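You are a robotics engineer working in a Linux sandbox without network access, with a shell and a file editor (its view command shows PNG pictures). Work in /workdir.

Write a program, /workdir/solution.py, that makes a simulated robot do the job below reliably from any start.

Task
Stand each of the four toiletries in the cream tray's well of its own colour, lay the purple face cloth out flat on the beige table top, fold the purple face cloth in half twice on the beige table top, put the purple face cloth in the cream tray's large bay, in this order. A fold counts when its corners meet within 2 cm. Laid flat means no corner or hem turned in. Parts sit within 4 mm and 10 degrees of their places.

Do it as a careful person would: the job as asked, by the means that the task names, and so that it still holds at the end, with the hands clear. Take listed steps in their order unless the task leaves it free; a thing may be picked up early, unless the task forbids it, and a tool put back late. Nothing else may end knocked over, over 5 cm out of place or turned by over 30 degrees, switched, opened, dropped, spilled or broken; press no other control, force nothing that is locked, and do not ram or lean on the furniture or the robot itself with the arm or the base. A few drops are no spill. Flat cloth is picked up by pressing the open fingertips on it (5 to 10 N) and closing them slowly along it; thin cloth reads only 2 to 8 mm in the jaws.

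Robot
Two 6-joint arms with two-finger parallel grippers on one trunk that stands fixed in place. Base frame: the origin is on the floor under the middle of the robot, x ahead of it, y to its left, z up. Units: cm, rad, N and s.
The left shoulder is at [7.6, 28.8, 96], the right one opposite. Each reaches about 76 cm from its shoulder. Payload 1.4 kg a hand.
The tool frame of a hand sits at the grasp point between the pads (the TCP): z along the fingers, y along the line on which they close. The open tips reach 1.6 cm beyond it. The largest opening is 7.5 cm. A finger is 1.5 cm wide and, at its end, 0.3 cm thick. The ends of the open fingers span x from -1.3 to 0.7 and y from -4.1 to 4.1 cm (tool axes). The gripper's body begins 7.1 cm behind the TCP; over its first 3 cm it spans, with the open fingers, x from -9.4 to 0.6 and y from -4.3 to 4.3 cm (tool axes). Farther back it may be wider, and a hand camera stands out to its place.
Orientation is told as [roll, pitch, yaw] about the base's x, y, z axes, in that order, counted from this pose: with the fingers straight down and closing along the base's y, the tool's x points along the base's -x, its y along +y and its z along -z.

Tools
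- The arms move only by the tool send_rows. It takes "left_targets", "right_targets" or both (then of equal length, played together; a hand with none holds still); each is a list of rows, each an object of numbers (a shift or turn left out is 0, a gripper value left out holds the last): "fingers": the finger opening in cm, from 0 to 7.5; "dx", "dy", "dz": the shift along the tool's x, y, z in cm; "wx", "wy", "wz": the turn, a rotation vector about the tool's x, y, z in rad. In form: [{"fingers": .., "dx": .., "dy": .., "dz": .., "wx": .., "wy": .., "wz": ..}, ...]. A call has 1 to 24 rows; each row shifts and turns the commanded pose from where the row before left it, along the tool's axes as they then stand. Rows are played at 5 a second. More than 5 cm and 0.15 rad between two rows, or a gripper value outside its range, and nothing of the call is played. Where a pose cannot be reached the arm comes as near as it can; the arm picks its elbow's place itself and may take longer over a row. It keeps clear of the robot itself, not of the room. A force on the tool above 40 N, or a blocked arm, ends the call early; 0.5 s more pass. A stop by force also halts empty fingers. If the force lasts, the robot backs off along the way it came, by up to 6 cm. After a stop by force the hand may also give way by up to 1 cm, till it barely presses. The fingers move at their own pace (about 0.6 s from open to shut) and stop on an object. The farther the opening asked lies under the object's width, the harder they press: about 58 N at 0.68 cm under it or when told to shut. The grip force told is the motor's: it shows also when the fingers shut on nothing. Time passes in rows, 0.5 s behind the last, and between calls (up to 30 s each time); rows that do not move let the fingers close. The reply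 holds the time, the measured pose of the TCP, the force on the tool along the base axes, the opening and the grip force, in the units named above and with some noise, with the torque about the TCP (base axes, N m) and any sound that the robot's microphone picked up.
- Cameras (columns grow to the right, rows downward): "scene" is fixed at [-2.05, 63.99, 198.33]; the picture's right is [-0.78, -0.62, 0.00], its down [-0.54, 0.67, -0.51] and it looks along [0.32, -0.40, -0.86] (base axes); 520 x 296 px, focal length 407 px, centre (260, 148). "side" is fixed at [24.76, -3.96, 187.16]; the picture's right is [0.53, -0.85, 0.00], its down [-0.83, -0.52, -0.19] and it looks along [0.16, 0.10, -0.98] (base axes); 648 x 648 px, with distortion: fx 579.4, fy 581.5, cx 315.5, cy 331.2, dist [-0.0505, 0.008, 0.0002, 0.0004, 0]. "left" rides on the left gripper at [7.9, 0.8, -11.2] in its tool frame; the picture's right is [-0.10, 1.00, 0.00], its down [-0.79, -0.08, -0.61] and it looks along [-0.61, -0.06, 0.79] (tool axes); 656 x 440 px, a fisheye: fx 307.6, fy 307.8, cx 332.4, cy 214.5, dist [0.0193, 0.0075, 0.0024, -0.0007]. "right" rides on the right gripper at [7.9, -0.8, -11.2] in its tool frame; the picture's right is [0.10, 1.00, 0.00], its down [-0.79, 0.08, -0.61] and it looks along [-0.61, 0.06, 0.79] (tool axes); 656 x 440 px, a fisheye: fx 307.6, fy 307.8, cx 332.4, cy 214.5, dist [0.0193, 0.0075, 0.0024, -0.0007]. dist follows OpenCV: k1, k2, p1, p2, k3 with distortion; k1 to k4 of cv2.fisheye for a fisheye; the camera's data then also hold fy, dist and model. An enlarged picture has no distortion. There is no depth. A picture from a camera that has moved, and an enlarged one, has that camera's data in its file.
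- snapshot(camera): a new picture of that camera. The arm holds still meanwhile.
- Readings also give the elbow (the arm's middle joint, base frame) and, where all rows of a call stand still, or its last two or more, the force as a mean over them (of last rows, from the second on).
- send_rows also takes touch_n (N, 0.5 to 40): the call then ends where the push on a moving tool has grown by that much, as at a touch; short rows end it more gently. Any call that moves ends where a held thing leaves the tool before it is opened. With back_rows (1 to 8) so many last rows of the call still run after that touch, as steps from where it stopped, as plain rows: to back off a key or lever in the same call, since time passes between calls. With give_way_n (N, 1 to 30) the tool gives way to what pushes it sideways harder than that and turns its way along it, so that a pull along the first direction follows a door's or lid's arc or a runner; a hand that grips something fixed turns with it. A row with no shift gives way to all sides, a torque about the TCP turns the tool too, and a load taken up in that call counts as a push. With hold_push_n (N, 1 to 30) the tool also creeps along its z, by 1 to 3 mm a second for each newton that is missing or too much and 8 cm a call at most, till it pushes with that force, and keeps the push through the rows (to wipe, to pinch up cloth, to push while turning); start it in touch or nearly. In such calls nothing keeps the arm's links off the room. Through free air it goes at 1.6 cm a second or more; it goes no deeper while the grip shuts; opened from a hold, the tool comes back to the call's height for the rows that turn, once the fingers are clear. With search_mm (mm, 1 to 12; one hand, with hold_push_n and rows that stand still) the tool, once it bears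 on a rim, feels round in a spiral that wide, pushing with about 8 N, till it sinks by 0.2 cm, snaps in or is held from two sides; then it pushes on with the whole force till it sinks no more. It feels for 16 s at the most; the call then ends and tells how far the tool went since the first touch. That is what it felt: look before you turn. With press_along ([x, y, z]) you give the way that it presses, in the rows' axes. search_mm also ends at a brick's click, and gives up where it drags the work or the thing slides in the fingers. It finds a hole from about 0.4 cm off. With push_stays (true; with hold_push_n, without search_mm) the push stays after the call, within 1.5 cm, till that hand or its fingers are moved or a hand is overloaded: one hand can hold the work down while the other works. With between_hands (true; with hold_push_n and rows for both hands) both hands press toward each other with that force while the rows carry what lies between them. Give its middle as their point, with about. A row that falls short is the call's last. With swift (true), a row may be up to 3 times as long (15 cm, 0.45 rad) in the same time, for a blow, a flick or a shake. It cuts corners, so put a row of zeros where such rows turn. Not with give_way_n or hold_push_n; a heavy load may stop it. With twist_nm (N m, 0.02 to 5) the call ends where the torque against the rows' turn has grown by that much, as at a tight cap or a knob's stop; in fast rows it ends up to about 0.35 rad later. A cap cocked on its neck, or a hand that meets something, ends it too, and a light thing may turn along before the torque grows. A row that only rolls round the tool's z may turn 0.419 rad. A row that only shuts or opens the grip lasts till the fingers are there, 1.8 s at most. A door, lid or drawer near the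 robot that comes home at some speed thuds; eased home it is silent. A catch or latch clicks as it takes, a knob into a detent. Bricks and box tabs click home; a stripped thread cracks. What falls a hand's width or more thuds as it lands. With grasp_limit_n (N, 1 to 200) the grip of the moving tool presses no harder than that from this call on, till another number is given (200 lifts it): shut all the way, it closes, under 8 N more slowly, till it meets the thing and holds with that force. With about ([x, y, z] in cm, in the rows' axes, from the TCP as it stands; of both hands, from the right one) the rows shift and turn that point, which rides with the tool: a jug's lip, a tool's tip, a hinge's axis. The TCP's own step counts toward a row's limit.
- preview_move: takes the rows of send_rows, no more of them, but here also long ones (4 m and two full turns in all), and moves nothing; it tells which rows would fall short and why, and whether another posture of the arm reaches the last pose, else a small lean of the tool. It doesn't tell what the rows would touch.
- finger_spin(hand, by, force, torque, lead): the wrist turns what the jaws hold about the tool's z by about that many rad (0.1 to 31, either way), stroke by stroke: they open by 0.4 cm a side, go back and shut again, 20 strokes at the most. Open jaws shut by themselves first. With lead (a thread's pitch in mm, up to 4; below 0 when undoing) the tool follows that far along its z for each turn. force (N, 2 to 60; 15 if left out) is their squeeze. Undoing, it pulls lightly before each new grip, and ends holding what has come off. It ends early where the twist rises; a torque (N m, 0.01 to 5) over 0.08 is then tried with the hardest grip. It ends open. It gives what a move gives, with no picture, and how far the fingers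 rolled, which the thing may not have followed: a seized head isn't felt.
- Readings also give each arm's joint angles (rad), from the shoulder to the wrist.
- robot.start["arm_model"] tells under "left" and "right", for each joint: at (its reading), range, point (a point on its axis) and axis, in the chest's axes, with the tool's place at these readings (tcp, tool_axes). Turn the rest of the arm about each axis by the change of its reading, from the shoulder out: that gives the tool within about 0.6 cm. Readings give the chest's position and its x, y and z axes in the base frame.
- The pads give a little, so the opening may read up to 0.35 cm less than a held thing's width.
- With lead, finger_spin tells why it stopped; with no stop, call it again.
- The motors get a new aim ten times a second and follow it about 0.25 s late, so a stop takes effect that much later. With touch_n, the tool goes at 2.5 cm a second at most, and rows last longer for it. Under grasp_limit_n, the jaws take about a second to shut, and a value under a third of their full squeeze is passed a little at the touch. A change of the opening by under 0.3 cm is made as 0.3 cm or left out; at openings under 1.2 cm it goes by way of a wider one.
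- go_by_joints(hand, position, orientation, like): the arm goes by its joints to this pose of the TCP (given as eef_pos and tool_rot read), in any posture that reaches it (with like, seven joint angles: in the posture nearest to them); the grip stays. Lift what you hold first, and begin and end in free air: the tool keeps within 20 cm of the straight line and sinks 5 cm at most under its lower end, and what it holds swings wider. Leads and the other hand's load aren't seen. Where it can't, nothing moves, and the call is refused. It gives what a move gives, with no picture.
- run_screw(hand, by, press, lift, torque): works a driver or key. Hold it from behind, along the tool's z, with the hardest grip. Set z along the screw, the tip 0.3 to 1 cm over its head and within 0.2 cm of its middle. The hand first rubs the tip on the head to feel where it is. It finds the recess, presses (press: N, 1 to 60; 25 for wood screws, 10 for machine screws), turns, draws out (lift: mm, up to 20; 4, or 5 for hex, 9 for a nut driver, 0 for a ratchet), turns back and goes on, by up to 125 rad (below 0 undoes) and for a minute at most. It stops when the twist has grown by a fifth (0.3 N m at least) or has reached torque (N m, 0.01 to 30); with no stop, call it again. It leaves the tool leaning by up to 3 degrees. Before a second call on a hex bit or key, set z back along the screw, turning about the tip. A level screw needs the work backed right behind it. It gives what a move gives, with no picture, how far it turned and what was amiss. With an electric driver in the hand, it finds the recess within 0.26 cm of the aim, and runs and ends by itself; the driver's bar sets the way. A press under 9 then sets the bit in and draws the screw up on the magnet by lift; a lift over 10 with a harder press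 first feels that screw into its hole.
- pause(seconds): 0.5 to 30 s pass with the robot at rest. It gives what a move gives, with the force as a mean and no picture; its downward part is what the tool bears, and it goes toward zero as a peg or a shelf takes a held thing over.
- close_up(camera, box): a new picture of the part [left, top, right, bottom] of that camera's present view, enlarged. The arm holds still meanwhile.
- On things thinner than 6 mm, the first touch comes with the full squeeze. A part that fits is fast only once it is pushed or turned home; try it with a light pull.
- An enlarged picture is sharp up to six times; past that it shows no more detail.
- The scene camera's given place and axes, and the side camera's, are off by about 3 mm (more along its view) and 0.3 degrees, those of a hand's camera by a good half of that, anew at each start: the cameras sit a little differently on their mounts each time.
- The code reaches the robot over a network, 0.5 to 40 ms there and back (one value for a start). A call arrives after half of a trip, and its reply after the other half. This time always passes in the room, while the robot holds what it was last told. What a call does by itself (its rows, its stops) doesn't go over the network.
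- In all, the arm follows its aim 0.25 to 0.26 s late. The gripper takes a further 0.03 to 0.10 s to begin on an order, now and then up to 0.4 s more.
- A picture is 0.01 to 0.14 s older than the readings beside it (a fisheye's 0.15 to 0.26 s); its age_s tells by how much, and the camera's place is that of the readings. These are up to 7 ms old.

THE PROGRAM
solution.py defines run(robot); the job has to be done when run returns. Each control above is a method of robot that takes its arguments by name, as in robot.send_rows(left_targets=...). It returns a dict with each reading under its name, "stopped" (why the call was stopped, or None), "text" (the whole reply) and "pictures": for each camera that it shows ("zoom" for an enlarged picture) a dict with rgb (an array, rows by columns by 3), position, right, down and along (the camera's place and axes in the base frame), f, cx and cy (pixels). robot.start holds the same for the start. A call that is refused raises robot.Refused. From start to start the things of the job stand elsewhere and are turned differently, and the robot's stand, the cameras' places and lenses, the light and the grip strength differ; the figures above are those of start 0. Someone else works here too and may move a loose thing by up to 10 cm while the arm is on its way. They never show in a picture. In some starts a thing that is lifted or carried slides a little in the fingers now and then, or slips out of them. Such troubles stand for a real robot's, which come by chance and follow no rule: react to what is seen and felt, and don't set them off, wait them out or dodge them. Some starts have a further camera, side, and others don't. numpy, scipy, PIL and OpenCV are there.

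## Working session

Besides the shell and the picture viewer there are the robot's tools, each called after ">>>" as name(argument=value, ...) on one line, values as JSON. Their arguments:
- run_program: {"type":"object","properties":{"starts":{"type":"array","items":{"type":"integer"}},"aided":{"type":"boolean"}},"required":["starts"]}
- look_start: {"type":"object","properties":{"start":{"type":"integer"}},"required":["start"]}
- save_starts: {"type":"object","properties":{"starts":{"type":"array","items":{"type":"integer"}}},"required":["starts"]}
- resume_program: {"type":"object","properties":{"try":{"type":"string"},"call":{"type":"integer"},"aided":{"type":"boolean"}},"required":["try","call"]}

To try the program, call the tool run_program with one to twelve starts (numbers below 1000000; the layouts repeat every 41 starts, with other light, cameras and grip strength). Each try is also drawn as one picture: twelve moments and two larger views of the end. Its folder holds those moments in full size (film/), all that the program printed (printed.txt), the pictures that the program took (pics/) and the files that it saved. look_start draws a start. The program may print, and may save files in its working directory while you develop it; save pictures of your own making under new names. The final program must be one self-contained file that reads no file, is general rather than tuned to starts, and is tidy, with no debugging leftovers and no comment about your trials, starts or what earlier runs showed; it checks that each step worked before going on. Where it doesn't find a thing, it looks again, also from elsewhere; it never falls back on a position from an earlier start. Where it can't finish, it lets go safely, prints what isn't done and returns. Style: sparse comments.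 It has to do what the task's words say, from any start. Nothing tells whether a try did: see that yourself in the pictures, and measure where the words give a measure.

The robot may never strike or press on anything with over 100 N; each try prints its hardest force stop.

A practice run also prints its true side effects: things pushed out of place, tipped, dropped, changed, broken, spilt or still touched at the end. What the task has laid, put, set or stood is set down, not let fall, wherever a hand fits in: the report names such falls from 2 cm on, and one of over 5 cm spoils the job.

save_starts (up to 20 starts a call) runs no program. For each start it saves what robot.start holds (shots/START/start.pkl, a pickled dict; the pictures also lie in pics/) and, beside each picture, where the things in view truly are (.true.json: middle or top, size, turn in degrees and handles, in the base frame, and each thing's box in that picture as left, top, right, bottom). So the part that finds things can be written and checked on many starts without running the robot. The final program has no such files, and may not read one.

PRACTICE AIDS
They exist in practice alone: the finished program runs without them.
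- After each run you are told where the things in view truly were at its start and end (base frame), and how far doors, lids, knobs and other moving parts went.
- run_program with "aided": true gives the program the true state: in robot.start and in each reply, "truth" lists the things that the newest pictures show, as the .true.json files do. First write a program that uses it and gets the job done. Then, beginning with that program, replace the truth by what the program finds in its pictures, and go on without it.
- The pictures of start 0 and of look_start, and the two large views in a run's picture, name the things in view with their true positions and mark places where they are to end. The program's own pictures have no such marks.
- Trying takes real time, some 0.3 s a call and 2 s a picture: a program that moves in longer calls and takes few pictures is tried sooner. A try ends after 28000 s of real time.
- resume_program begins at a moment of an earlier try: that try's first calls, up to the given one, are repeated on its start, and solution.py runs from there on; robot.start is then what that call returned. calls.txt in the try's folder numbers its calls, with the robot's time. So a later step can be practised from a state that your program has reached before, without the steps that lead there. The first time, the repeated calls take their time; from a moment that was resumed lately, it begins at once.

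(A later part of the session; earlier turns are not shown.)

```bash
cd /workdir && cat src/j_cloth.py src/h_outline.py src/f_bot.py
```

```text
def best_place(bot, red):
    """(score, middle) of the best place for the flat cloth, with the red tray at the pose `red`."""
    world, half = bot.world, CLOTH_SIDE / 2
    middles = np.stack(np.mgrid[42.5:52:1.0, -20:22:0.5], -1).reshape(-1, 2)
    edge = middles[:, None] + sides([half, half], 13, 0)[0]
    gaps = [world.on_table(edge) - 0.5, world.from_leaflet(edge) - 0.5, box_distance(within(world.pose('kit'), edge), KIT_HALF)]
    if red is not None:
        gaps.append(box_distance(within(red, edge), RED_HALF))
    room = np.min(gaps, (0, 2))
    reach = np.max([norm(middles + [half - 1.3, np.sign(arm.kin.base[1]) * (half - 1.3)] - arm.kin.base) for arm in bot.arms], 0)
    score = np.minimum(room, 3.5) + 0.1 * np.minimum(room, 7) - 0.05 * reach - np.maximum(reach - 58, 0) - 0.1 * np.abs(middles[:, 0] - 44.5)
    return score.max(), middles[score.argmax()]


class Flattener:
    """Works the cloth toward lying flat at its place, one move at a time."""

    def __init__(self, hands):
        self.hands, self.bot = hands, hands.bot
        self.inset, self.lightly = 2.0, 0.0
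        self.begin(np.zeros((0, 2)))

    def begin(self, own_corners):
        self.held_at, self.own_corners = np.zeros((0, 2)), own_corners
        self.largest, self.stalls = 0.0, 0

    def worth(self, corner):
        fresh = norm(self.held_at - corner.at).min(initial=9) > 4
        own = norm(self.own_corners - corner.at).min(initial=9) < 5
        return corner.squareness * (1 if fresh else 0.7) + 0.25 * fresh * (corner.angle < 2.2) + 0.6 * own

    def pair_worth(self, a, b):
        """How likely the cloth is to hang flat when held at these two corners."""
        span = norm(a.at - b.at)
        straight = min(max((run for run, edge in zip(c.runs, c.edges) if edge @ (o.at - c.at) > 0.95 * span), default=0) for c, o in ((a, b), (b, a)))
        return self.worth(a) + self.worth(b) + 0.4 * min(straight / span, 1) - 0.15 * max(span - CLOTH_SIDE - 1.5, 0)

    def axes(self, arm, corner):
        heading = arm.heading(corner.at)
        yaw = heading + wrap(bearing(corner.edges[0]) - heading, np.pi / 2) if self.lightly else None
        return self.hands.pinch_axes(arm, corner.at + self.inset * corner.inward, yaw)

    def best_pair(self, outline):
        """The two corners to lift the cloth by, {arm: (corner, tool axes)}; None if it has to be drawn over first."""
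        hands, left, right = self.hands, self.bot.left, self.bot.right
        pairs = sorted(((self.pair_worth(a, b), a, b) for a, b in itertools.permutations(outline.corners, 2)
                        if a.at[1] > b.at[1] and norm(a.at - b.at) > 10), key=lambda p: -p[0])
        for worth, a, b in pairs:
            if worth < pairs[0][0] - 0.45:
                break
            spots = {arm: c.at + self.inset * c.inward for arm, c in ((left, a), (right, b))}
            axes = {left: self.axes(left, a), right: self.axes(right, b)}
            if all(np.isfinite(cost) for cost, _ in axes.values()):
                if hands.apart({arm: by_tip(lifted(spots[arm], 75), R) for arm, (_, R) in axes.items()}) > 2.0:
                    return {left: (a, axes[left][1]), right: (b, axes[right][1])}
        return None

    def draw_over(self, outline, place, high):
        """Drags the cloth by its best corner across its place, so that the rest of it trails within the other hand's reach."""
        hands, options = self.hands, []
        side = 1 if outline.centre[1] < place[1] else -1
        for corner, arm in itertools.product(outline.corners, self.bot.arms):
            start = corner.at + self.inset * corner.inward
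            cost, R = self.axes(arm, corner)
            for x, beyond in itertools.product((34, 38, 42, 46), (12, 8, 4, 0, -4)):
                goal = np.array([x, place[1] + side * beyond])
                if norm(goal - arm.kin.base) < 59 and (high or norm(goal - start) > 6):
                    room = self.bot.world.clearance(lifted(np.linspace(start, goal, 8)[2:], 75)).min()
                    detour = 0.01 * abs(x - start[0]) - 0.02 * beyond - 0.03 * min(room, 8)
                    options.append((0.3 * cost - self.worth(corner) + 0.01 * start[0] + detour, corner, arm, R, goal))
        cost, corner, arm, R, goal = min(options, key=lambda o: o[0], default=[np.inf] * 5)
        if not np.isfinite(cost):
            raise Trouble('no corner of the cloth can be reached')
        self.bot.make_way(arm, corner.at, goal, place - [0, side * 12])
        hands.pinch({arm: (corner, R)}, self.inset, self.lightly)
        start, yaw = arm.tip[:2], facing(R)
        stops = [(start + (goal - start) * t, z) for t, z in zip(np.linspace(0, 1, 6), (76.5, 77.5, 77.5, 77.5, 77, 74.9))]
        if self.bot.world.clearance(lifted(np.linspace(start, goal, 20)[1:], 76)).min() < 4:
            stops = [(start, 84)] + [(xy, 84) for xy, _ in stops[1:]] + stops[-1:]
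        if high:
            back = np.array([goal[0], place[1] - side * 8])
            stops = [(start, 80), (start, 96), ((start + back) / 2, 105)]
            stops += [(back + (goal - back) * t, z) for t, z in ((0, 107), (0.3, 94), (0.6, 83), (0.9, 77), (1, 74.9))]
        hands.carry({arm: [hands.carrying(arm, lifted(xy, z), yaw + t * wrap(arm.heading(goal) - yaw))
                           for (xy, z), t in zip(stops, np.linspace(0, 1, len(stops)))]}, step=3.0)
        hands.release([arm])
        self.held_at, self.own_corners = np.zeros((0, 2)), goal[None] if high else np.zeros((0, 2))
        return (place + goal) / 2 if high else (outline.centre + goal - start + goal) / 2

    def spread(self, pair, place):
        """Lifts the cloth with both hands, draws it taut and lays it down with the side up that was up."""
        bot, hands, arms = self.bot, self.hands, self.bot.arms
        corners = hands.pinch(pair, self.inset, self.lightly)
        line = bot.left.tip[:2] - bot.right.tip[:2]
        away = sum(corner.inward for corner in corners.values()) @ left_of(unit(line)) > 0.3
        span, end = norm(line), place[0] + (1 if away else -1) * (CLOTH_SIDE / 2 - 1.2)
        yaws = {arm: np.clip(facing(arm.pose[1]) + np.pi / 2 - bearing(line), -0.6, 0.6) for arm in arms}

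        def hangs_free(x):
            hem = lifted(np.c_[np.full(7, x), place[1] + np.linspace(-15, 15, 7)], 78)
            tips = {arm: np.array([x, place[1] + np.sign(arm.kin.base[1]) * 11, 108]) for arm in arms}
            return x > 26 and bot.world.clearance(hem).min() > 1 and all(hands.reaching(arm, tip, yaws[arm]) for arm, tip in tips.items())

        tops = end + (-1 if away else 1) * np.arange(31.0, 15, -1.5)
        top = next(filter(hangs_free, tops), tops[-1])

        def through(*stops):
            return {arm: [hands.carrying(arm, [x, place[1] + np.sign(arm.kin.base[1]) * apart / 2, z], yaws[arm]) for x, z, apart in stops]
                    for arm in arms}

        middle = np.clip((bot.left.tip[0] + bot.right.tip[0]) / 2, 36, 55)
        ways = through((middle, 90, span - 1), ((middle + top) / 2, 100, span - 1), (top, 108, span - 1))
        hands.carry({arm: [hands.carrying(arm, arm.tip + 4 * UP, facing(arm.pose[1]))] + way for arm, way in ways.items()}, 3.0, 1)
        for span in np.arange(min(span + 1, 42), 43, 2.0):
            hands.carry(through((top, 108, span)), rest=1)
            taut = norm(bot.left.tip - bot.right.tip)
            trace('stretch', bot, span, taut, away)
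            if span - taut > 1.3:
                break
        stops = ((-0.03, 106), (0.33, 90), (0.7, 79.5), (0.96, 76), (1, 74.9))
        hands.carry(through(*((top + t * (end - top), z, taut + 0.2) for t, z in stops)), rest=1)
        self.held_at, self.own_corners = np.array([arm.tip[:2] for arm in arms]), np.zeros((0, 2))
        hands.release(arms)
        return place

    def advance(self, outline, place, folds):
        """Makes the next move, and tells where the cloth should lie after it. Well inside a corner, only the top layer is caught."""
        self.inset, self.lightly = 4.3 if folds else 2.0, 0.5 * folds
        self.stalls = 0 if outline.area > 1.08 * self.largest else self.stalls + 1
        self.largest = max(self.largest, outline.area)
        if folds == 2 or self.stalls > 3:
            self.largest = 0.0
            return self.draw_over(outline, place, True)
        pair = self.best_pair(outline)
        return self.spread(pair, place) if pair else self.draw_over(outline, place, False)


class Corner:
    """A point of the cloth's outline: its place, the ways along its two edges and how far these run straight."""

    def __init__(self, ring, seen, k, step):
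        def stretch(sign, start, end):
            return ring[(k + sign * np.arange(round(start / step), round(end / step) + 1)) % len(ring)]

        lines = []
        for sign in (1, -1):
            points = stretch(sign, 0.8, 3.6)
            way = np.linalg.svd(points - points.mean(0))[2][0]
            lines.append((points.mean(0), way * np.sign(way @ (points[-1] - points[0]))))
        (a, u), (b, v) = lines
        self.edges, self.inward = np.array([u, v]), unit(u + v)
        self.angle = math.acos(np.clip(u @ v, -1, 1))
        apex = a + u * np.linalg.lstsq(np.c_[u, -v], b - a, rcond=1e-3)[0][0]
        self.blunt = norm(ring - apex).min()
        self.at = apex if self.blunt < 0.6 else ring[k]
        self.runs = []
        for sign in (1, -1):
            points = stretch(sign, 0.8, 32) - self.at
            bulge = np.abs(np.tril(left_of(unit(points)) @ points.T)).max(1)
            self.runs.append(norm(points[np.argmax(np.r_[bulge > 0.3 + 0.025 * norm(points), True]) - 1]))
        self.seen = seen[(k + np.arange(-8, 9)) % len(ring)].mean() > 0.7

    @property
    def squareness(self):
        """About 1 for one of the cloth's own corners lying free, less for the end of a fold."""
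        right = math.exp(-((self.angle - np.pi / 2) / 0.3) ** 2)
        return right * (0.5 + 0.25 * np.minimum(np.array(self.runs) / 10, 1).sum()) / (1 + (self.blunt / 0.8) ** 2)


class Outline:
    """The cloth's outline on the table top, merged from some views."""
    CELL, STEP = 0.15, 0.2

    def __init__(self, views, centre, half=36.0, z=TABLE_Z + 0.3):
        self.views = views
        self.origin = np.asarray(centre[:2]) - half
        cells = self.origin + self.CELL * np.stack(np.mgrid[:2 * half / self.CELL, :2 * half / self.CELL], -1)
        cloth, bare = np.zeros((2,) + cells.shape[:2], bool)
        for view in views:
            purple = view.colour('purple')
            clear = ~purple & ~view.hidden & (view.table | view.colour('red') | ~view.by_fingers) & (view.value > 30)
            close = norm(cells - view.origin[:2]) < 1.9 * (view.origin[2] - z)
            found = view.at(blur(np.dstack([purple, clear]), 0.7), lifted(cells, z)) > 0.5
            cloth |= found[..., 0] & close
            bare |= found[..., 1] & close
        parts = blobs(grown(grown(cloth & ~bare, -1), 1), 20 / self.CELL ** 2)
        self.found, self.corners = bool(parts), []
        if not parts:
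            return
        self.mask = ndimage.binary_fill_holes(parts[0])
        self.area, self.centre = self.mask.sum() * self.CELL ** 2, cells[self.mask].mean(0)
        pixels = max(cv2.findContours(self.mask.astype(np.uint8), cv2.RETR_EXTERNAL, cv2.CHAIN_APPROX_NONE)[0], key=len)[:, 0, ::-1]
        seen = grown(bare & ~self.mask, 5)[tuple(pixels.T)]
        ring = ndimage.gaussian_filter1d(cells[tuple(pixels.T)], 1.2, axis=0, mode='wrap')
        length = np.r_[0, np.cumsum(norm(np.diff(ring, axis=0)))]
        even = np.arange(0, length[-1], self.STEP)
        self.ring = np.stack([np.interp(even, length, c) for c in ring.T], -1)
        self.seen = np.interp(even, length, seen) > 0.5
        ahead, back = (np.roll(self.ring, k, 0) - self.ring for k in (-10, 10))
        bend = wrap(bearing(ahead) - bearing(-back))
        bend *= np.sign(bend.sum())
        peaks = np.nonzero((bend == ndimage.maximum_filter1d(bend, 21, mode='wrap')) & (bend > 0.6))[0]
        self.corners = [c for c in (Corner(self.ring, self.seen, k, self.STEP) for k in peaks) if c.seen]

    def nearest(self, xy, within):
        near = [c for c in self.corners if norm(c.at - xy) < within]
        return min(near, key=lambda c: norm(c.at - xy), default=None)

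    def box(self):
        """The rectangle that fits best, as its four corners, and how far the outline strays from it near each of them."""
        (x, y), size, angle = cv2.minAreaRect(self.ring.astype(np.float32))
        pose, half = np.array([x, y, rad(angle)]), np.array(size) / 2
        local = within(pose, self.ring)
        side = np.argmin(np.c_[half - local, half + local], 1)
        lines = []
        for k in range(4):
            points = self.ring[side == k] if (side == k).sum() > 5 else self.ring
            vx, vy, px, py = cv2.fitLine(points.astype(np.float32), cv2.DIST_HUBER, 0.2, 0.01, 0.01).ravel()
            lines.append((np.array([-vy, vx]), vx * py - vy * px))
        corners = np.array([np.linalg.lstsq(np.array([a[0], b[0]]), np.array([a[1], b[1]]), rcond=1e-3)[0]
                            for a, b in zip(lines, lines[1:] + lines[:1])], float)
        return corners, norm(corners[:, None] - self.ring).min(1)


def hem_shift(view, edge, inward):
    """How far inward of `edge` a close view shows the cloth's outline; None if it shows none there."""
    close = Outline([view], edge, 12)
    if not close.found:
        return None
    local = within(np.r_[edge, bearing(inward)], close.ring[close.seen])
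    local = local[(np.abs(local[:, 0]) < 3.5) & (np.abs(local[:, 1]) < 4.5)]
    return np.median(local[:, 0]) if len(local) > 8 else None


def lower_length(view, corner, way, along, radius):
    """How far a fold of this radius lies from the lower layer's hem, beside that hem's corner; None if the view hides either."""
    close = Outline([view], corner + 7 * (way + along), 22)
    if not close.found:
        return None
    u, v = (close.ring - corner) @ way, (close.ring - corner) @ along
    straight = close.seen & (np.abs(np.roll(u, 4) - np.roll(u, -4)) < 0.6) & (v > 0.5) & (v < 8)
    hem, fold = u[straight & (np.abs(u) < 3.5)], u[straight & (np.abs(u - 16) < 6)]
    if min(len(hem), len(fold)) < 6:
        return None
    slope = (np.median(fold) - (view.origin[:2] - corner) @ way) / (view.origin[2] - TABLE_Z)
    return np.median(fold) - slope * (radius - 0.3) - radius * (math.hypot(1, slope) - 1) - np.median(hem)


class Trouble(Exception):
    """A step did not work; the caller looks again and has another try."""


class Hopeless(Exception):
    """Further tries would not help."""


class Bot:
    """Moves the hands to true poses and takes corrected pictures."""

    def __init__(self, robot):
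        pictures = robot.start['pictures']
        self.room_views = [FixedView(pictures[name]) for name in ('scene', 'side') if name in pictures]
        self.robot, self.world = robot, World(find_table(self.room_views))
        self.left, self.right = self.arms = [Arm(n, robot.start, self.world) for n in ('left', 'right')]
        self.stopped, self.forced = None, False

    def other(self, arm):
        return self.right if arm is self.left else self.left

    def send(self, rows, **options):
        try:
            reply = self.robot.send_rows(**{arm.name + '_targets': r for arm, r in rows.items()}, **options)
        except self.robot.Refused as refusal:
            raise Trouble(f'refused: {refusal}')
        openings = [arm.opening for arm in self.arms]
        for arm in self.arms:
            arm.read(reply)
        self.stopped = reply['stopped'] or next((str(v) for k, v in reply.items() if 'out of reach' in k), None)
        self.forced = bool(reply['stopped']) and 'held thing' not in self.stopped
        trace('send', self, rows, reply)
        if any([arm.notice_slide(opening) for arm, opening in zip(self.arms, openings)]):
            raise Trouble('the load has slid in the fingers')
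        return self.stopped is None

    def play(self, paths, step=4.0, fingers=None, rest=0, press=False, **options):
        """Runs the hands together through lists of poses, with one opening or one for the start and for each pose.
        With `press` the next move starts from this one's aim."""
        aims = {arm: [arm.aim or (arm.read_p, arm.read_R)] + [arm.as_read(*pose) for pose in path] for arm, path in paths.items()}
        rows, firsts = {arm: [] for arm in aims}, []
        for i in range(max(map(len, aims.values())) - 1):
            legs = {arm: (a[min(i, len(a) - 1)], a[min(i + 1, len(a) - 1)]) for arm, a in aims.items()}
            need = max(rows_between(a, b, step) for a, b in legs.values())
            firsts.append(max(map(len, rows.values())))
            for arm, (a, b) in legs.items():
                p, R = blend(a, b, np.linspace(0, 1, math.ceil(need) + 1)) if need > 0.003 else ([], [])
                for k in range(len(p) - 1):
                    values = np.r_[R[k].T @ (p[k + 1] - p[k]), rotvec(R[k].T @ R[k + 1])]
                    rows[arm].append(dict(zip(('dx', 'dy', 'dz', 'wx', 'wy', 'wz'), values.tolist())))
        for arm, r in rows.items():
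            end = len(r)
            r += [{} for _ in range(max(rest, not r))]
            for k, opening in zip(firsts + [end], [] if fingers is None else np.atleast_1d(fingers)):
                r[k]['fingers'] = float(opening)
            arm.aim = None
        for i in range(0, len(r), 24):
            if not self.send({arm: r[i:i + 24] for arm, r in rows.items()}, **options):
                return False
        for arm in aims:
            arm.aim = aims[arm][-1] if press else None
        return True

    def move(self, arm, p, R=None, **options):
        return self.play({arm: [(np.asarray(p, float), arm.pose[1] if R is None else R)]}, **options)

    def rise(self, heights, **options):
        """Raises hands to these heights, {arm: z}."""
        paths = {}
        for arm, z in heights.items():
            levels = np.linspace(arm.pose[0][2], z, 2 + int(max(z - arm.pose[0][2], 0) / 2.4))[1:]
            paths[arm] = list(zip(*arm.kin.forward(arm.column(arm.joints(), levels))[:2]))
        return self.play(paths, **options)

    def grip(self, arms, opening, rest=1):
        self.send({arm: [{'fingers': float(opening)}] + [{} for _ in range(rest)] for arm in arms})

    def go(self, goals, fingers=None, rest=1):
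        """Takes hands to poses in free air along planned ways; one after the other if they hinder each other."""
        def astray(arm):
            return norm(arm.pose[0] - goals[arm][0]) > 2.0 or norm(rotvec(arm.pose[1].T @ goals[arm][1])) > 0.15

        cramped = fingers is not None and any(arm.gaps(arm.joints(), fingers) < 1 and fingers > arm.opening + 0.3 for arm in goals)
        for attempt, arms in enumerate([list(goals)] + [[arm] for arm in goals] * 2):
            if attempt and not astray(arms[0]):
                continue
            step = 3.0 if any(arm.held for arm in arms) else 4.6
            paths = {arm: arm.route(*goals[arm], max(arm.opening, 0 if cramped else fingers or 0), step) for arm in arms}
            for arm, path in paths.items():
                arm.slack = np.zeros(6)
                if path is None:
                    raise Trouble(f'no free way for the {arm.name} hand')
            self.play(paths, step, None if cramped else fingers, rest)
            if self.forced:
                raise Trouble(f'stopped on the way: {self.stopped}')
        if any(astray(arm) for arm in goals):
            raise Trouble(f'a hand falls short: {self.stopped}')
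        if cramped:
            self.grip(goals, fingers, 2)

    def settle(self, arm, p, R, within=0.1):
        """Repeats a short move till the soft joints have got there."""
        for _ in range(4):
            self.move(arm, p, R, step=2.5, rest=1)
            if norm(arm.pose[0] - p) < within or self.stopped:
                break

    def park(self, *arms):
        goals = {}
        for arm in arms:
            heading = 1.0 * np.sign(arm.kin.base[1])
            p = lifted(arm.kin.base + 19 * toward(heading), 99.0)
            if norm(arm.pose[0] - p) > 3:
                goals[arm] = p, tool(heading)
        if goals:
            self.go(goals, rest=0)

    def make_way(self, arm, *places):
        other = self.other(arm)
        if any(np.sign(other.kin.base[1]) * (other.pose[0][1] - p[1]) < 32 for p in places):
            self.park(other)

    def look(self, arm):
        view = View(self.robot.snapshot(camera=arm.name)['pictures'][arm.name], arm.tint)
        arm.tint = view.tint
        other = self.other(arm)
        view.hidden |= view.behind(*other.balls(other.joints(), other.opening))
        self.world.digest(arm, view)
        trace('look', self, arm, view)
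        return view

    def enlarge(self, arm, point, half):
        """A sharp picture of what lies within `half` cm of a point."""
        view = self.look(arm)
        uv, size = view.project(point), half * view.focal[0] / norm(point - view.origin)
        box = np.clip([uv - size, uv + size], 0, view.raw.shape[1::-1]).astype(int).ravel().tolist()
        picture = self.robot.close_up(camera=arm.name, box=box)['pictures']['zoom']
        close = FixedView({**picture, 'position': view.origin, **dict(zip(('right', 'down', 'along'), view.axes.T))})
        close.tint = view.tint
        return close

    def lookout(self, arm, target, turned=0.0, ahead=14.0, height=98.0):
        """A free pose whose camera has `target` in plain view, about `ahead` cm in front of it."""
        heading = arm.heading(target)
        yaw, lean, away, z = (a.ravel() for a in np.meshgrid(heading + turned + rad([0, -20, 20, -45, 45, -70, 70]), rad([0, 15, 30]),
                                                             [ahead, ahead + 6, ahead + 13, ahead + 21], [height, height - 4]))
        R = tool(yaw, lean)
        p = lifted(target[:2] - toward(yaw) * (away + 20 * lean)[:, None], z) - (R @ CAMERA) * [1, 1, 0]
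        cost = np.abs(yaw - heading - turned) + lean + (away - ahead) / 10 + (height - z) / 10
        cost[arm.room(p, R, 7.5, flying=True) < 2] = np.inf
        if not np.isfinite(cost.min()):
            raise Trouble(f'no place to look from for the {arm.name} hand')
        return p[cost.argmin()], R[cost.argmin()]

    def watch(self, targets, turned=0.0, ahead=14.0):
        """Views of places on the table, {arm: xy}."""
        goals = {arm: self.lookout(arm, np.asarray(xy, float), turned, ahead) for arm, xy in targets.items()}
        if len(goals) == 2 and norm(goals[self.left][0] - goals[self.right][0]) < 30:
            return [view for arm in goals for view in self.watch({arm: targets[arm]}, turned, ahead)]
        if len(goals) == 1:
            self.make_way(*goals.keys(), *(g[0] for g in goals.values()))
        self.go(goals, None if any(arm.held for arm in goals) else 7.5, rest=2)
        return [self.look(arm) for arm in goals]

    def scan(self, first=(), turned=0.0):
        """Views of the places `first`, then of all the table, one after another."""
        right_edge = self.world.pose('table')[1] - TABLE_SIZE[1] / 2
        columns = right_edge + np.array([14, 36, 58, 80, 100])
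        for x, y in [xy[:2] for xy in first] + [(38, y) for y in columns] + [(60, y) for y in columns[::-1]]:
            try:
                yield from self.watch({self.left if y > 3 else self.right: [x, y]}, turned)
            except Trouble:
                continue
```

```bash
cd /workdir && cat dev/ev.sh; for s in 150 133 158; do echo == $s; W=170 dev/ev.sh 056_start$s 'BOTTLES|TROUBLE|FOLD|SCOOP|LOWER|STAGE|shape|bay|END|laid|stretch' | grep -v stretch | cut -c1-200; done
```

```text
#!/bin/bash
# events of a run without sends and looks: ev.sh RUN [pattern]
grep -vE '^ *[0-9.]+ +(send|look|slid|load|seated|close|stretch) ' /workdir/runs/$1/log.txt | sed -e 's/np.float64//g; s/array//g' | grep -E "${2:-.}" | cut -c1-${W:-170}
== 150
183.1 BOTTLES 117 {'blue': ([0.1, -0.1], 74.4), 'orange': ([-0.1, -0.1], 74.4), 'pink': ([-0.1, -0.1], 74.4), 'green': ([-0.1, 0.2], 74.4)}
189.2 shape 120 [18.22 18.44 18.77 28.7 ] [0.55 1.08 0.94 5.33] 0.4
189.2 STAGE 120 0 None 0 [11.6, 14.1, 14.8, 20.1, 22.9, 25.2] [[63.8, 3.8, 74.3], [74.0, 9.3, 74.3], [62.0, -10.2, 74.3], [49.1, 5.2, 74.4]]
209.6 shape 132 [17.89 18.38 18.4  28.19] [0.27 1.02 0.91 4.53] 0.39
209.6 STAGE 132 0 None 0 [11.6, 14.1, 14.8, 20.1, 22.9, 25.2] [[63.8, 3.8, 74.3], [74.0, 9.3, 74.3], [62.0, -10.2, 74.3], [49.1, 5.2, 74.4]]
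242.2 shape 151 [29.08 29.55 29.85 29.89] [0.05 0.07 0.42 0.48] 1.02
242.2 STAGE 151 0 0 0 [28.9, 29.0, 29.2, 29.7, 40.9, 41.7] [[56.6, 28.0, 74.9], [57.8, -1.7, 74.3], [28.6, -1.8, 75.0], [27.7, 27.2, 74.9]]
270.6 shape 164 [14.77 16.44 29.46 31.26] [0.63 0.81 1.75 0.15] 0.55
270.6 STAGE 164 1 None 0 [2.3, 3.0, 27.9, 29.4, 29.7, 31.1] [[33.3, 27.8, 74.3], [32.7, -1.9, 74.3], [35.4, -3.2, 75.7], [31.9, 26.0, 74.9]]
270.6 FOLD 1 [[-1.4, -1.8, 74.9, 74.3], [2.7, -1.2, 75.7, 74.3]] hems 29.4 29.7 idx [3 2 0 1]
310.0 shape 185 [28.91 28.92 29.52 30.  ] [0.32 0.5  0.25 0.28] 1.0
310.0 STAGE 185 0 0 0 [27.6, 28.8, 29.3, 29.7, 40.6, 41.0] [[53.8, 28.7, 74.5], [55.7, -0.9, 74.9], [26.9, -2.2, 75.4], [24.7, 25.3, 74.7]]
332.9 shape 198 [14.6  16.11 29.57 31.09] [0.35 1.96 0.42 0.17] 0.54
332.9 STAGE 198 1 None 0 [2.0, 3.0, 27.4, 29.2, 29.3, 31.1] [[32.9, 28.4, 74.3], [30.1, -0.8, 74.3], [32.4, -2.7, 75.7], [32.2, 26.5, 75.3]]
332.9 FOLD 1 [[-0.5, -2.0, 75.3, 74.3], [2.5, -1.7, 75.7, 74.3]] hems 29.2 29.3 idx [3 2 0 1]
361.0 shape 213 [27.97 29.41 29.46 29.9 ] [0.44 0.07 0.48 0.11] 0.99
361.0 STAGE 213 0 None 0 [28.2, 28.6, 29.3, 29.8, 40.1, 41.8] [[53.3, 29.2, 74.6], [55.7, -0.5, 74.9], [26.5, -2.9, 74.7], [25.0, 25.3, 74.3]]
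367.1 TROUBLE 216 a hand falls short: row 1 (row 1: the arm would meet the other arm; short by 2.9 cm and 0.087 rad) 
370.4 shape 219 [28.   29.   29.49 30.18] [0.4  0.35 0.27 0.2 ] 0.99
370.4 STAGE 219 0 None 0 [28.2, 28.6, 29.3, 29.8, 40.1, 41.8] [[53.3, 29.2, 74.6], [55.7, -0.5, 74.9], [26.5, -2.9, 74.7], [25.0, 25.3, 74.3]]
399.3 shape 234 [27.81 29.12 29.2  30.19] [0.37 0.14 0.26 0.33] 0.98
399.3 STAGE 234 0 None 0 [28.2, 28.6, 29.2, 29.6, 40.6, 41.2] [[55.6, 28.6, 74.6], [56.2, -1.0, 74.9], [27.0, -1.0, 75.0], [27.0, 27.2, 74.4]]
424.9 shape 249 [29.26 29.9  29.95 30.14] [0.29 0.05 0.27 0.43] 1.03
424.9 STAGE 249 0 0 0 [28.6, 29.5, 29.6, 29.8, 41.3, 41.8] [[57.0, 27.3, 74.4], [57.0, -1.3, 74.7], [27.5, -2.3, 74.6], [27.4, 27.5, 74.3]]
452.9 shape 262 [14.36 16.75 29.54 31.59] [0.06 0.5  2.16 0.55] 0.55
452.9 STAGE 262 1 None 0 [2.0, 3.2, 27.9, 29.7, 29.7, 31.5] [[32.6, 28.2, 74.7], [31.8, -1.5, 74.3], [34.5, -3.2, 75.1], [31.8, 26.4, 75.0]]
452.9 FOLD 1 [[-0.8, -1.8, 75.0, 74.7], [2.7, -1.6, 75.1, 74.3]] hems 29.7 29.7 idx [3 2 0 1]
507.6 END [26.2, 27.2, 28.3, 29.6, 38.7, 40.0] [[54.5, 29.1, 74.5], [53.6, 0.8, 74.9], [27.4, -0.3, 74.4], [25.0, 26.8, 74.3]] {'blue': ([0.1, -0.1], 74.4), 'orange': ([-
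== 133
253.7 BOTTLES 165 {'blue': ([-0.2, 0.1], 74.4), 'orange': ([0.1, 0.1], 74.4), 'pink': ([0.1, 0.1], 74.4), 'green': ([0.2, -0.0], 74.4)}
258.3 shape 168 [11.3  16.98 20.73 31.02] [1.05 1.06 1.36 1.87] 0.4
258.3 STAGE 168 0 None 0 [12.6, 13.3, 15.9, 20.4, 23.2, 27.1] [[60.0, -22.0, 74.3], [72.5, -20.6, 74.3], [53.2, -33.4, 74.3], [46.2, -14.2, 74.4]]
292.1 shape 187 [27.45 28.58 29.88 30.27] [0.21 1.8  0.93 0.27] 0.97
292.1 STAGE 187 0 None 0 [25.6, 28.4, 29.2, 29.7, 37.2, 42.4] [[57.0, 9.5, 74.9], [55.2, -20.1, 74.4], [29.9, -16.0, 74.3], [27.9, 12.3, 74.8]]
322.9 shape 202 [29.31 29.65 29.84 29.94] [0.37 0.3  0.53 0.19] 1.03
322.9 STAGE 202 0 0 0 [28.7, 29.3, 29.3, 29.5, 41.0, 41.6] [[57.9, 14.1, 74.4], [58.7, -14.6, 74.3], [29.4, -15.4, 74.3], [28.6, 14.1, 74.7]]
351.5 shape 215 [14.05 17.12 29.3  30.53] [1.48 0.71 0.13 0.25] 0.54
351.5 STAGE 215 1 1 1 [0.9, 2.5, 28.7, 29.5, 29.7, 30.4] [[31.6, 13.6, 74.4], [33.5, -15.8, 74.9], [32.9, -15.1, 74.8], [33.9, 14.6, 75.3]]
351.5 FOLD 1 [[2.4, 0.8, 75.3, 74.4], [-0.6, 0.7, 74.8, 74.9]] hems 29.7 29.5 idx [3 2 0 1]
368.6  SCOOP [('r', 0.69, 2.9, 1, 0, [-0.0, -3.0, 9.0])] [[31.5, 12.5, 74.4], [35.6, -16.1, 74.9], [35.0, -15.6, 75.5], [33.8, 13.5, 75.3]]
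372.9  LOWER 228 [('r', 15.83, 6.5, 0.62)] view 58 [[31.5, 12.6, 74.4], [31.8, 8.0, 80.1], [30.7, 8.7, 80.3], [33.8, 13.5, 75.3]]
374.9  LOWER 230 [('r', 15.08, 5.3, 0.62)] view 59 [[31.5, 12.6, 74.4], [31.9, 9.3, 80.3], [30.8, 10.2, 80.4], [33.8, 13.5, 75.3]]
381.9 shape 236 [14.   15.1  15.31 17.86] [1.14 0.62 0.3  0.4 ] 0.28
381.9 STAGE 236 2 None 1 [1.0, 1.1, 1.3, 2.5, 3.3, 3.5] [[31.5, 12.6, 74.3], [31.2, 11.6, 75.5], [30.4, 12.6, 74.9], [33.8, 13.6, 75.0]]
381.9 FOLD 2 L1 [31.5, 12.6, 74.3] L2..4 [[2.3, 1.0, 75.0], [-1.1, 0.0, 74.9], [-0.3, -1.0, 75.5]] spread 3.5
406.3 shape 249 [14.55 15.1  23.64 26.57] [1.06 0.77 0.38 3.2 ] 0.41
406.3 STAGE 249 0 None 1 [3.4, 12.4, 14.4, 15.5, 22.7, 25.2] [[29.4, 6.2, 74.3], [25.7, -16.2, 74.8], [34.3, -7.3, 77.1], [32.2, 8.1, 74.7]]
424.4 TROUBLE 256 the cloth has left the fingers 
431.1 shape 261 [15.01 15.1  23.95 26.61] [1.03 0.2  1.14 2.78] 0.42
431.1 STAGE 261 0 None 1 [3.4, 12.7, 14.3, 15.6, 23.0, 25.5] [[29.5, 6.3, 74.3], [25.1, -16.3, 74.5], [34.0, -7.3, 77.0], [32.3, 8.2, 74.8]]
457.8 shape 273 [14.06 15.79 20.04 25.06] [1.53 1.85 3.81 1.46] 0.36
457.8 STAGE 273 0 None 1 [3.3, 12.7, 14.4, 14.8, 18.9, 21.3] [[48.7, 14.0, 74.3], [29.8, 13.0, 74.3], [38.6, 3.8, 76.2], [51.1, 11.8, 74.9]]
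488.3 shape 292 [ 6.97 27.94 29.88 35.07] [2.84 1.79 0.09 2.21] 0.63
488.3 STAGE 292 0 None 1 [13.8, 20.5, 24.5, 26.1, 29.7, 33.9] [[55.4, -0.6, 75.0], [37.0, -19.1, 74.4], [31.6, -6.4, 74.8], [29.5, 14.0, 74.3]]
514.6 shape 307 [28.51 29.35 29.64 30.08] [0.31 0.64 0.02 0.44] 1.0
514.6 STAGE 307 0 0 1 [28.6, 28.7, 29.1, 29.8, 40.4, 41.7] [[57.8, -15.4, 74.6], [28.7, -16.6, 74.7], [29.2, 13.2, 74.5], [57.9, 13.2, 75.2]]
543.0 shape 320 [13.29 14.89 29.47 30.85] [1.42 1.66 0.33 0.57] 0.49
543.0 STAGE 320 1 None 1 [1.6, 6.3, 28.3, 29.5, 29.6, 30.9] [[38.5, -15.2, 74.3], [32.4, -13.8, 74.6], [35.9, 15.6, 75.7], [36.6, 14.2, 74.3]]
543.0 FOLD 1 [[-0.6, 1.4, 75.7, 74.3], [-6.0, 1.8, 74.6, 74.3]] hems 29.6 29.5 idx [2 1 3 0]
597.3 END [28.1, 29.2, 29.5, 29.6, 40.5, 41.8] [[55.1, -15.2, 74.7], [25.9, -15.3, 74.7], [25.8, 12.8, 74.3], [55.3, 14.4, 75.2]] {'blue': ([-0.2, 0.1], 74.4), 'orange': 
== 158
258.0 BOTTLES 168 {'blue': ([-0.2, -0.1], 74.4), 'orange': ([0.0, -0.1], 74.4), 'pink': ([-0.0, 0.1], 74.4), 'green': ([-0.0, 0.1], 74.4)}
262.3 shape 171 [12.19 16.26 22.71 29.86] [1.55 1.39 0.76 2.48] 0.42
262.3 STAGE 171 0 None 0 [11.6, 12.1, 15.7, 15.8, 22.4, 26.8] [[58.9, -29.1, 74.3], [70.1, -24.6, 74.3], [53.0, -39.1, 74.3], [43.4, -26.6, 74.4]]
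287.7 shape 184 [22.27 22.45 29.59 32.07] [2.83 0.95 2.46 0.52] 0.71
287.7 STAGE 184 0 None 0 [17.2, 20.6, 22.7, 26.9, 29.6, 37.7] [[52.8, 3.5, 74.3], [58.4, -12.8, 74.3], [30.8, -2.2, 75.3], [43.2, 21.7, 74.3]]
332.4 shape 206 [28.87 28.94 28.94 29.85] [3.56 0.19 0.47 0.41] 0.96
332.4 STAGE 206 0 None 0 [22.9, 25.8, 28.0, 29.2, 32.4, 41.4] [[58.2, -2.4, 74.7], [29.9, -9.4, 74.3], [21.8, 17.4, 74.3], [44.6, 19.5, 74.3]]
374.0 shape 233 [22.31 28.   28.89 29.57] [1.48 0.72 1.24 1.5 ] 0.85
374.0 STAGE 233 0 None 0 [16.1, 28.1, 29.4, 29.8, 34.2, 38.0] [[59.8, 17.1, 74.3], [56.6, -10.8, 75.2], [41.4, -16.1, 74.3], [30.9, 11.8, 74.3]]
416.7 shape 255 [28.54 29.32 29.94 30.11] [0.13 0.23 0.66 0.1 ] 1.01
416.7 STAGE 255 0 0 0 [28.4, 29.2, 29.4, 29.7, 40.2, 42.3] [[58.7, 18.1, 74.8], [58.4, -11.6, 74.3], [29.3, -9.3, 74.3], [29.3, 19.1, 74.3]]
441.2 shape 268 [15.26 15.63 29.1  30.6 ] [0.17 1.03 2.95 0.11] 0.52
441.2 STAGE 268 1 None 0 [1.6, 3.7, 27.2, 28.1, 29.3, 30.4] [[32.8, 19.7, 74.4], [37.2, -8.1, 74.3], [34.5, -10.7, 75.8], [31.7, 18.5, 74.5]]
441.2 FOLD 1 [[-1.3, -1.0, 74.5, 74.4], [-3.1, -2.1, 75.8, 74.3]] hems 29.3 28.1 idx [3 2 0 1]
474.8 shape 290 [26.86 28.68 29.35 29.8 ] [0.36 0.9  0.56 0.85] 0.94
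474.8 STAGE 290 0 None 0 [25.7, 25.9, 28.9, 29.5, 37.1, 40.4] [[52.5, 22.0, 74.8], [53.1, -7.5, 74.3], [27.3, -9.6, 74.3], [24.3, 15.9, 74.3]]
506.7 shape 307 [27.17 28.   29.21 30.32] [2.19 0.52 0.35 0.41] 0.94
506.7 STAGE 307 0 None 0 [24.3, 26.3, 27.1, 29.9, 35.4, 40.5] [[31.6, 20.3, 74.7], [55.7, 17.1, 74.2], [59.6, -8.9, 74.4], [32.5, -9.6, 74.4]]
548.8 shape 329 [25.45 25.49 27.67 29.97] [0.07 1.01 1.67 0.83] 0.86
548.8 STAGE 329 0 None 0 [23.5, 24.0, 28.7, 29.7, 35.4, 39.1] [[29.2, 17.6, 74.7], [58.9, 17.3, 74.3], [51.0, -10.3, 74.3], [27.8, -6.4, 74.8]]
576.5 shape 345 [29.06 29.65 30.02 30.07] [0.42 0.43 0.35 0.42] 1.02
576.5 STAGE 345 0 0 0 [28.9, 28.9, 29.4, 29.7, 41.1, 41.6] [[29.7, 17.4, 74.4], [59.0, 19.3, 74.3], [61.4, -9.5, 74.3], [32.6, -12.2, 74.3]]
592.1 TROUBLE 351 the fingers catch no cloth 
599.5 shape 356 [28.75 29.19 29.57 29.75] [0.54 0.56 0.4  0.79] 0.99
599.5 STAGE 356 1 0 0 [27.6, 28.3, 29.2, 29.3, 40.4, 40.5] [[30.5, 17.6, 74.5], [58.7, 19.4, 74.3], [60.3, -9.9, 74.3], [32.7, -11.5, 74.3]]
599.5 FOLD 1 [[-28.3, -0.3, 74.5, 74.3], [-27.6, -0.1, 74.3, 74.3]] hems 29.2 29.3 idx [0 3 1 2]
638.9 END [0.6, 1.2, 28.9, 29.4, 29.5, 30.0] [[32.8, 19.1, 75.5], [33.1, 19.6, 75.1], [32.4, -9.8, 74.6], [33.4, -10.4, 74.6]] {'blue': ([-0.2, -0.1], 74.4), 'orange': ([
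```

```bash
cd /workdir; for s in 123 142 128 150 133 158; do echo == $s; W=230 dev/ev.sh 056_start$s 'MID|middle|FOLD 1' | cut -c1-230; done
```

```text
== 123
283.7 middle 168 left [(-0.30114830958365724), (0.14925778725681565), (0.013144882095624788)]
283.7 middle 168 right [(-0.28229542097829546), (0.3311424334587247), (-0.0102931721059307)]
283.7  MID [('l', 'aim', -1.2, 'tip', -0.09, -2.3, 7.45), ('r', 'aim', -0.23, 'tip', -0.36, 1.7, 7.51)] sides [29.1  29.21] z [74.5 74.7 74.8 74.3] view 47
292.8  MID [('l', 'aim', -1.2, 'tip', -1.35, -2.2, 0.74), ('r', 'aim', -0.23, 'tip', -0.06, 2.0, 0.38)] sides [26.1 26.6] z [74.4 74.4 74.7 74.3] view 47
306.9 FOLD 1 [[0.8, 0.9, 74.9, 74.3], [-2.0, 0.9, 74.3, 74.5]] hems 29.7 29.6 idx [3 2 0 1]
== 142
254.0 middle 164 left [(-0.6237768980238263), (0.25039654904189584), (-0.20004666864101966)]
254.0 middle 164 right [(-0.13969065547885348), (0.4486204161476677), (-0.21894624712528368)]
254.0  MID [('l', 'aim', -1.3, 'tip', -0.37, -2.5, 7.5), ('r', 'aim', -0.52, 'tip', -0.38, 1.4, 7.5)] sides [28.83 29.1 ] z [74.9 75.4 74.8 74.3] view 41
263.2  MID [('l', 'aim', -1.3, 'tip', -1.38, -2.2, 0.66), ('r', 'aim', -0.52, 'tip', -0.38, 1.6, 0.49)] sides [25.92 26.32] z [74.3 74.6 74.8 74.3] view 41
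276.8 FOLD 1 [[0.9, 0.5, 75.0, 74.4], [-0.9, 0.6, 75.3, 74.4]] hems 29.7 29.7 idx [3 2 0 1]
== 128
329.8 middle 204 left [(-0.21791274376878228), (0.13468365085104703), (0.3164652910641684)]
329.8 middle 204 right [(-0.39409875714344006), (0.2112861946905783), (0.059939686669133345)]
329.8  MID [('l', 'aim', -0.22, 'tip', -0.47, -1.9, 7.47), ('r', 'aim', -1.55, 'tip', -0.64, 1.3, 7.5)] sides [28.84 29.2 ] z [74.3 74.3 74.5 74.8] view 54
339.0  MID [('l', 'aim', -0.22, 'tip', -0.29, -2.4, 0.57), ('r', 'aim', -1.55, 'tip', -1.63, 1.7, 0.4)] sides [26.24 26.12] z [74.3 74.3 74.4 74.9] view 54
356.4 FOLD 1 [[-1.3, -0.7, 75.0, 74.5], [-3.4, -0.4, 74.3, 74.3]] hems 28.9 29.1 idx [2 1 3 0]
== 150
247.5 middle 154 left [(-0.20670865591605597), (-0.07665088200357315), (-0.19466577803685817)]
247.5 middle 154 right [(-0.08168415213869545), (0.05344604538776308), (-0.029073493631038137)]
247.5  MID [('l', 'aim', -0.19, 'tip', -0.31, -2.3, 7.5), ('r', 'aim', -1.6, 'tip', -1.04, 2.0, 7.5)] sides [28.91 29.2 ] z [74.9 75.  74.9 74.3] view 42
256.6  MID [('l', 'aim', -0.19, 'tip', 0.13, -2.1, 0.49), ('r', 'aim', -1.6, 'tip', -1.66, 1.8, 0.38)] sides [26.2 26.1] z [74.8 75.  74.9 74.3] view 42
270.6 FOLD 1 [[-1.4, -1.8, 74.9, 74.3], [2.7, -1.2, 75.7, 74.3]] hems 29.4 29.7 idx [3 2 0 1]
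315.1 middle 188 left [(-0.7328775958116175), (0.30941029341388626), (-0.1884403881761622)]
315.1 middle 188 right [(-0.16186765778372394), (0.19901780771406782), (-0.0443324072704364)]
315.1  MID [('l', 'aim', -0.71, 'tip', -0.53, -1.9, 7.5), ('r', 'aim', -1.11, 'tip', -0.4, 1.7, 7.48)] sides [29.3  28.83] z [74.7 75.4 74.5 74.9] view 51
319.6  MID [('l', 'aim', -0.71, 'tip', -0.15, -1.5, 0.28), ('r', 'aim', -1.11, 'tip', -1.28, 2.0, 0.28)] sides [26.64 26.51] z [74.7 74.8 74.5 74.9] view 51
332.9 FOLD 1 [[-0.5, -2.0, 75.3, 74.3], [2.5, -1.7, 75.7, 74.3]] hems 29.2 29.3 idx [3 2 0 1]
430.1 middle 252 left [(-0.34310383847689063), (0.4866489159729397), (-0.19930633160422914)]
430.1 middle 252 right [(-0.10901073166603584), (0.030220222321565345), (-0.06428746913583712)]
430.1  MID [('l', 'aim', -0.54, 'tip', -0.41, -2.2, 7.48), ('r', 'aim', -1.41, 'tip', -0.88, 1.8, 7.5)] sides [29.6  29.52] z [74.3 74.6 74.4 74.7] view 69
439.2  MID [('l', 'aim', -0.54, 'tip', -0.38, -2.0, 0.64), ('r', 'aim', -1.41, 'tip', -1.51, 1.8, 0.38)] sides [26.7  26.21] z [74.3 74.7 74.4 74.7] view 69
452.9 FOLD 1 [[-0.8, -1.8, 75.0, 74.7], [2.7, -1.6, 75.1, 74.3]] hems 29.7 29.7 idx [3 2 0 1]
== 133
328.7 middle 205 left [(-0.28257148209205335), (0.14906736357264916), (0.05289399260816143)]
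328.7 middle 205 right [(-0.003741671960026478), (-0.1655300766084723), (-0.17315599137800125)]
328.7  MID [('l', 'aim', -1.38, 'tip', -0.76, -1.6, 7.45), ('r', 'aim', -0.52, 'tip', -1.25, 2.0, 7.45)] sides [29.3  29.31] z [74.7 74.3 74.4 74.3] view 52
337.8  MID [('l', 'aim', -1.38, 'tip', -1.25, -2.1, 0.53), ('r', 'aim', -0.52, 'tip', 0.0, 1.9, 0.39)] sides [26.41 24.93] z [74.7 74.3 74.3 74.3] view 52
351.5 FOLD 1 [[2.4, 0.8, 75.3, 74.4], [-0.6, 0.7, 74.8, 74.9]] hems 29.7 29.5 idx [3 2 0 1]
520.0 middle 310 left [(-0.3340848617173049), (0.14879903209900766), (0.09932961405766232)]
520.0 middle 310 right [(0.16790547599823666), (-0.40090596073266926), (-0.1504246615170436)]
520.0  MID [('l', 'aim', -1.62, 'tip', -0.92, -2.1, 7.5), ('r', 'aim', -0.17, 'tip', -1.2, 1.9, 7.5)] sides [28.7  29.12] z [74.5 74.7 75.2 74.6] view 80
529.2  MID [('l', 'aim', -1.62, 'tip', -1.43, -2.6, 0.62), ('r', 'aim', -0.17, 'tip', 0.04, 1.6, 0.62)] sides [25.5 26.7] z [74.5 74.7 75.3 74.4] view 80
543.0 FOLD 1 [[-0.6, 1.4, 75.7, 74.3], [-6.0, 1.8, 74.6, 74.3]] hems 29.6 29.5 idx [2 1 3 0]
== 158
422.8 middle 258 left [(-0.16360692870010587), (0.07319984223583416), (0.15332617117040104)]
422.8 middle 258 right [(-0.6852804537688872), (0.09286904949187151), (0.07459970021563586)]
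422.8  MID [('l', 'aim', -0.12, 'tip', -0.41, -2.0, 7.5), ('r', 'aim', -1.57, 'tip', -0.32, 1.9, 7.5)] sides [29.42 29.19] z [74.3 74.3 74.8 74.3] view 64
427.2  MID [('l', 'aim', -0.12, 'tip', 0.13, -2.5, 0.36), ('r', 'aim', -1.57, 'tip', -1.72, 1.9, 0.36)] sides [26.33 26.34] z [74.3 74.3 74.8 74.3] view 64
441.2 FOLD 1 [[-1.3, -1.0, 74.5, 74.4], [-3.1, -2.1, 75.8, 74.3]] hems 29.3 28.1 idx [3 2 0 1]
583.0 middle 348 left [(-0.13175389827607462), (0.27936259154723864), (-0.0844685188407933)]
583.0 middle 348 right [(-0.25347270551318557), (-0.14479492162735502), (0.2638848111354462)]
583.0  MID [('l', 'aim', -0.34, 'tip', -0.65, -1.7, 7.5), ('r', 'aim', -1.39, 'tip', -0.89, 2.5, 7.5)] sides [29.36 28.93] z [74.4 74.3 74.3 74.3] view 86
599.5 FOLD 1 [[-28.3, -0.3, 74.5, 74.3], [-27.6, -0.1, 74.3, 74.3]] hems 29.2 29.3 idx [0 3 1 2]
604.9 middle 359 left [(-0.0037257235720027904), (0.1275190905967083), (-0.08446178522798979)]
604.9 middle 359 right [(-0.20804993147962333), (-0.14835831716594586), (0.22674276586375697)]
604.9  MID [('l', 'aim', -0.22, 'tip', -0.56, -1.7, 7.5), ('r', 'aim', -1.26, 'tip', -0.59, 2.2, 7.47)] sides [28.26 27.65] z [74.5 74.3 74.3 74.3] view 90
613.9  MID [('l', 'aim', -0.22, 'tip', -0.1, -2.0, 0.57), ('r', 'aim', -1.26, 'tip', -1.32, 2.1, 0.54)] sides [26.34 25.84] z [74.5 74.3 74.3 74.3] view 90
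```

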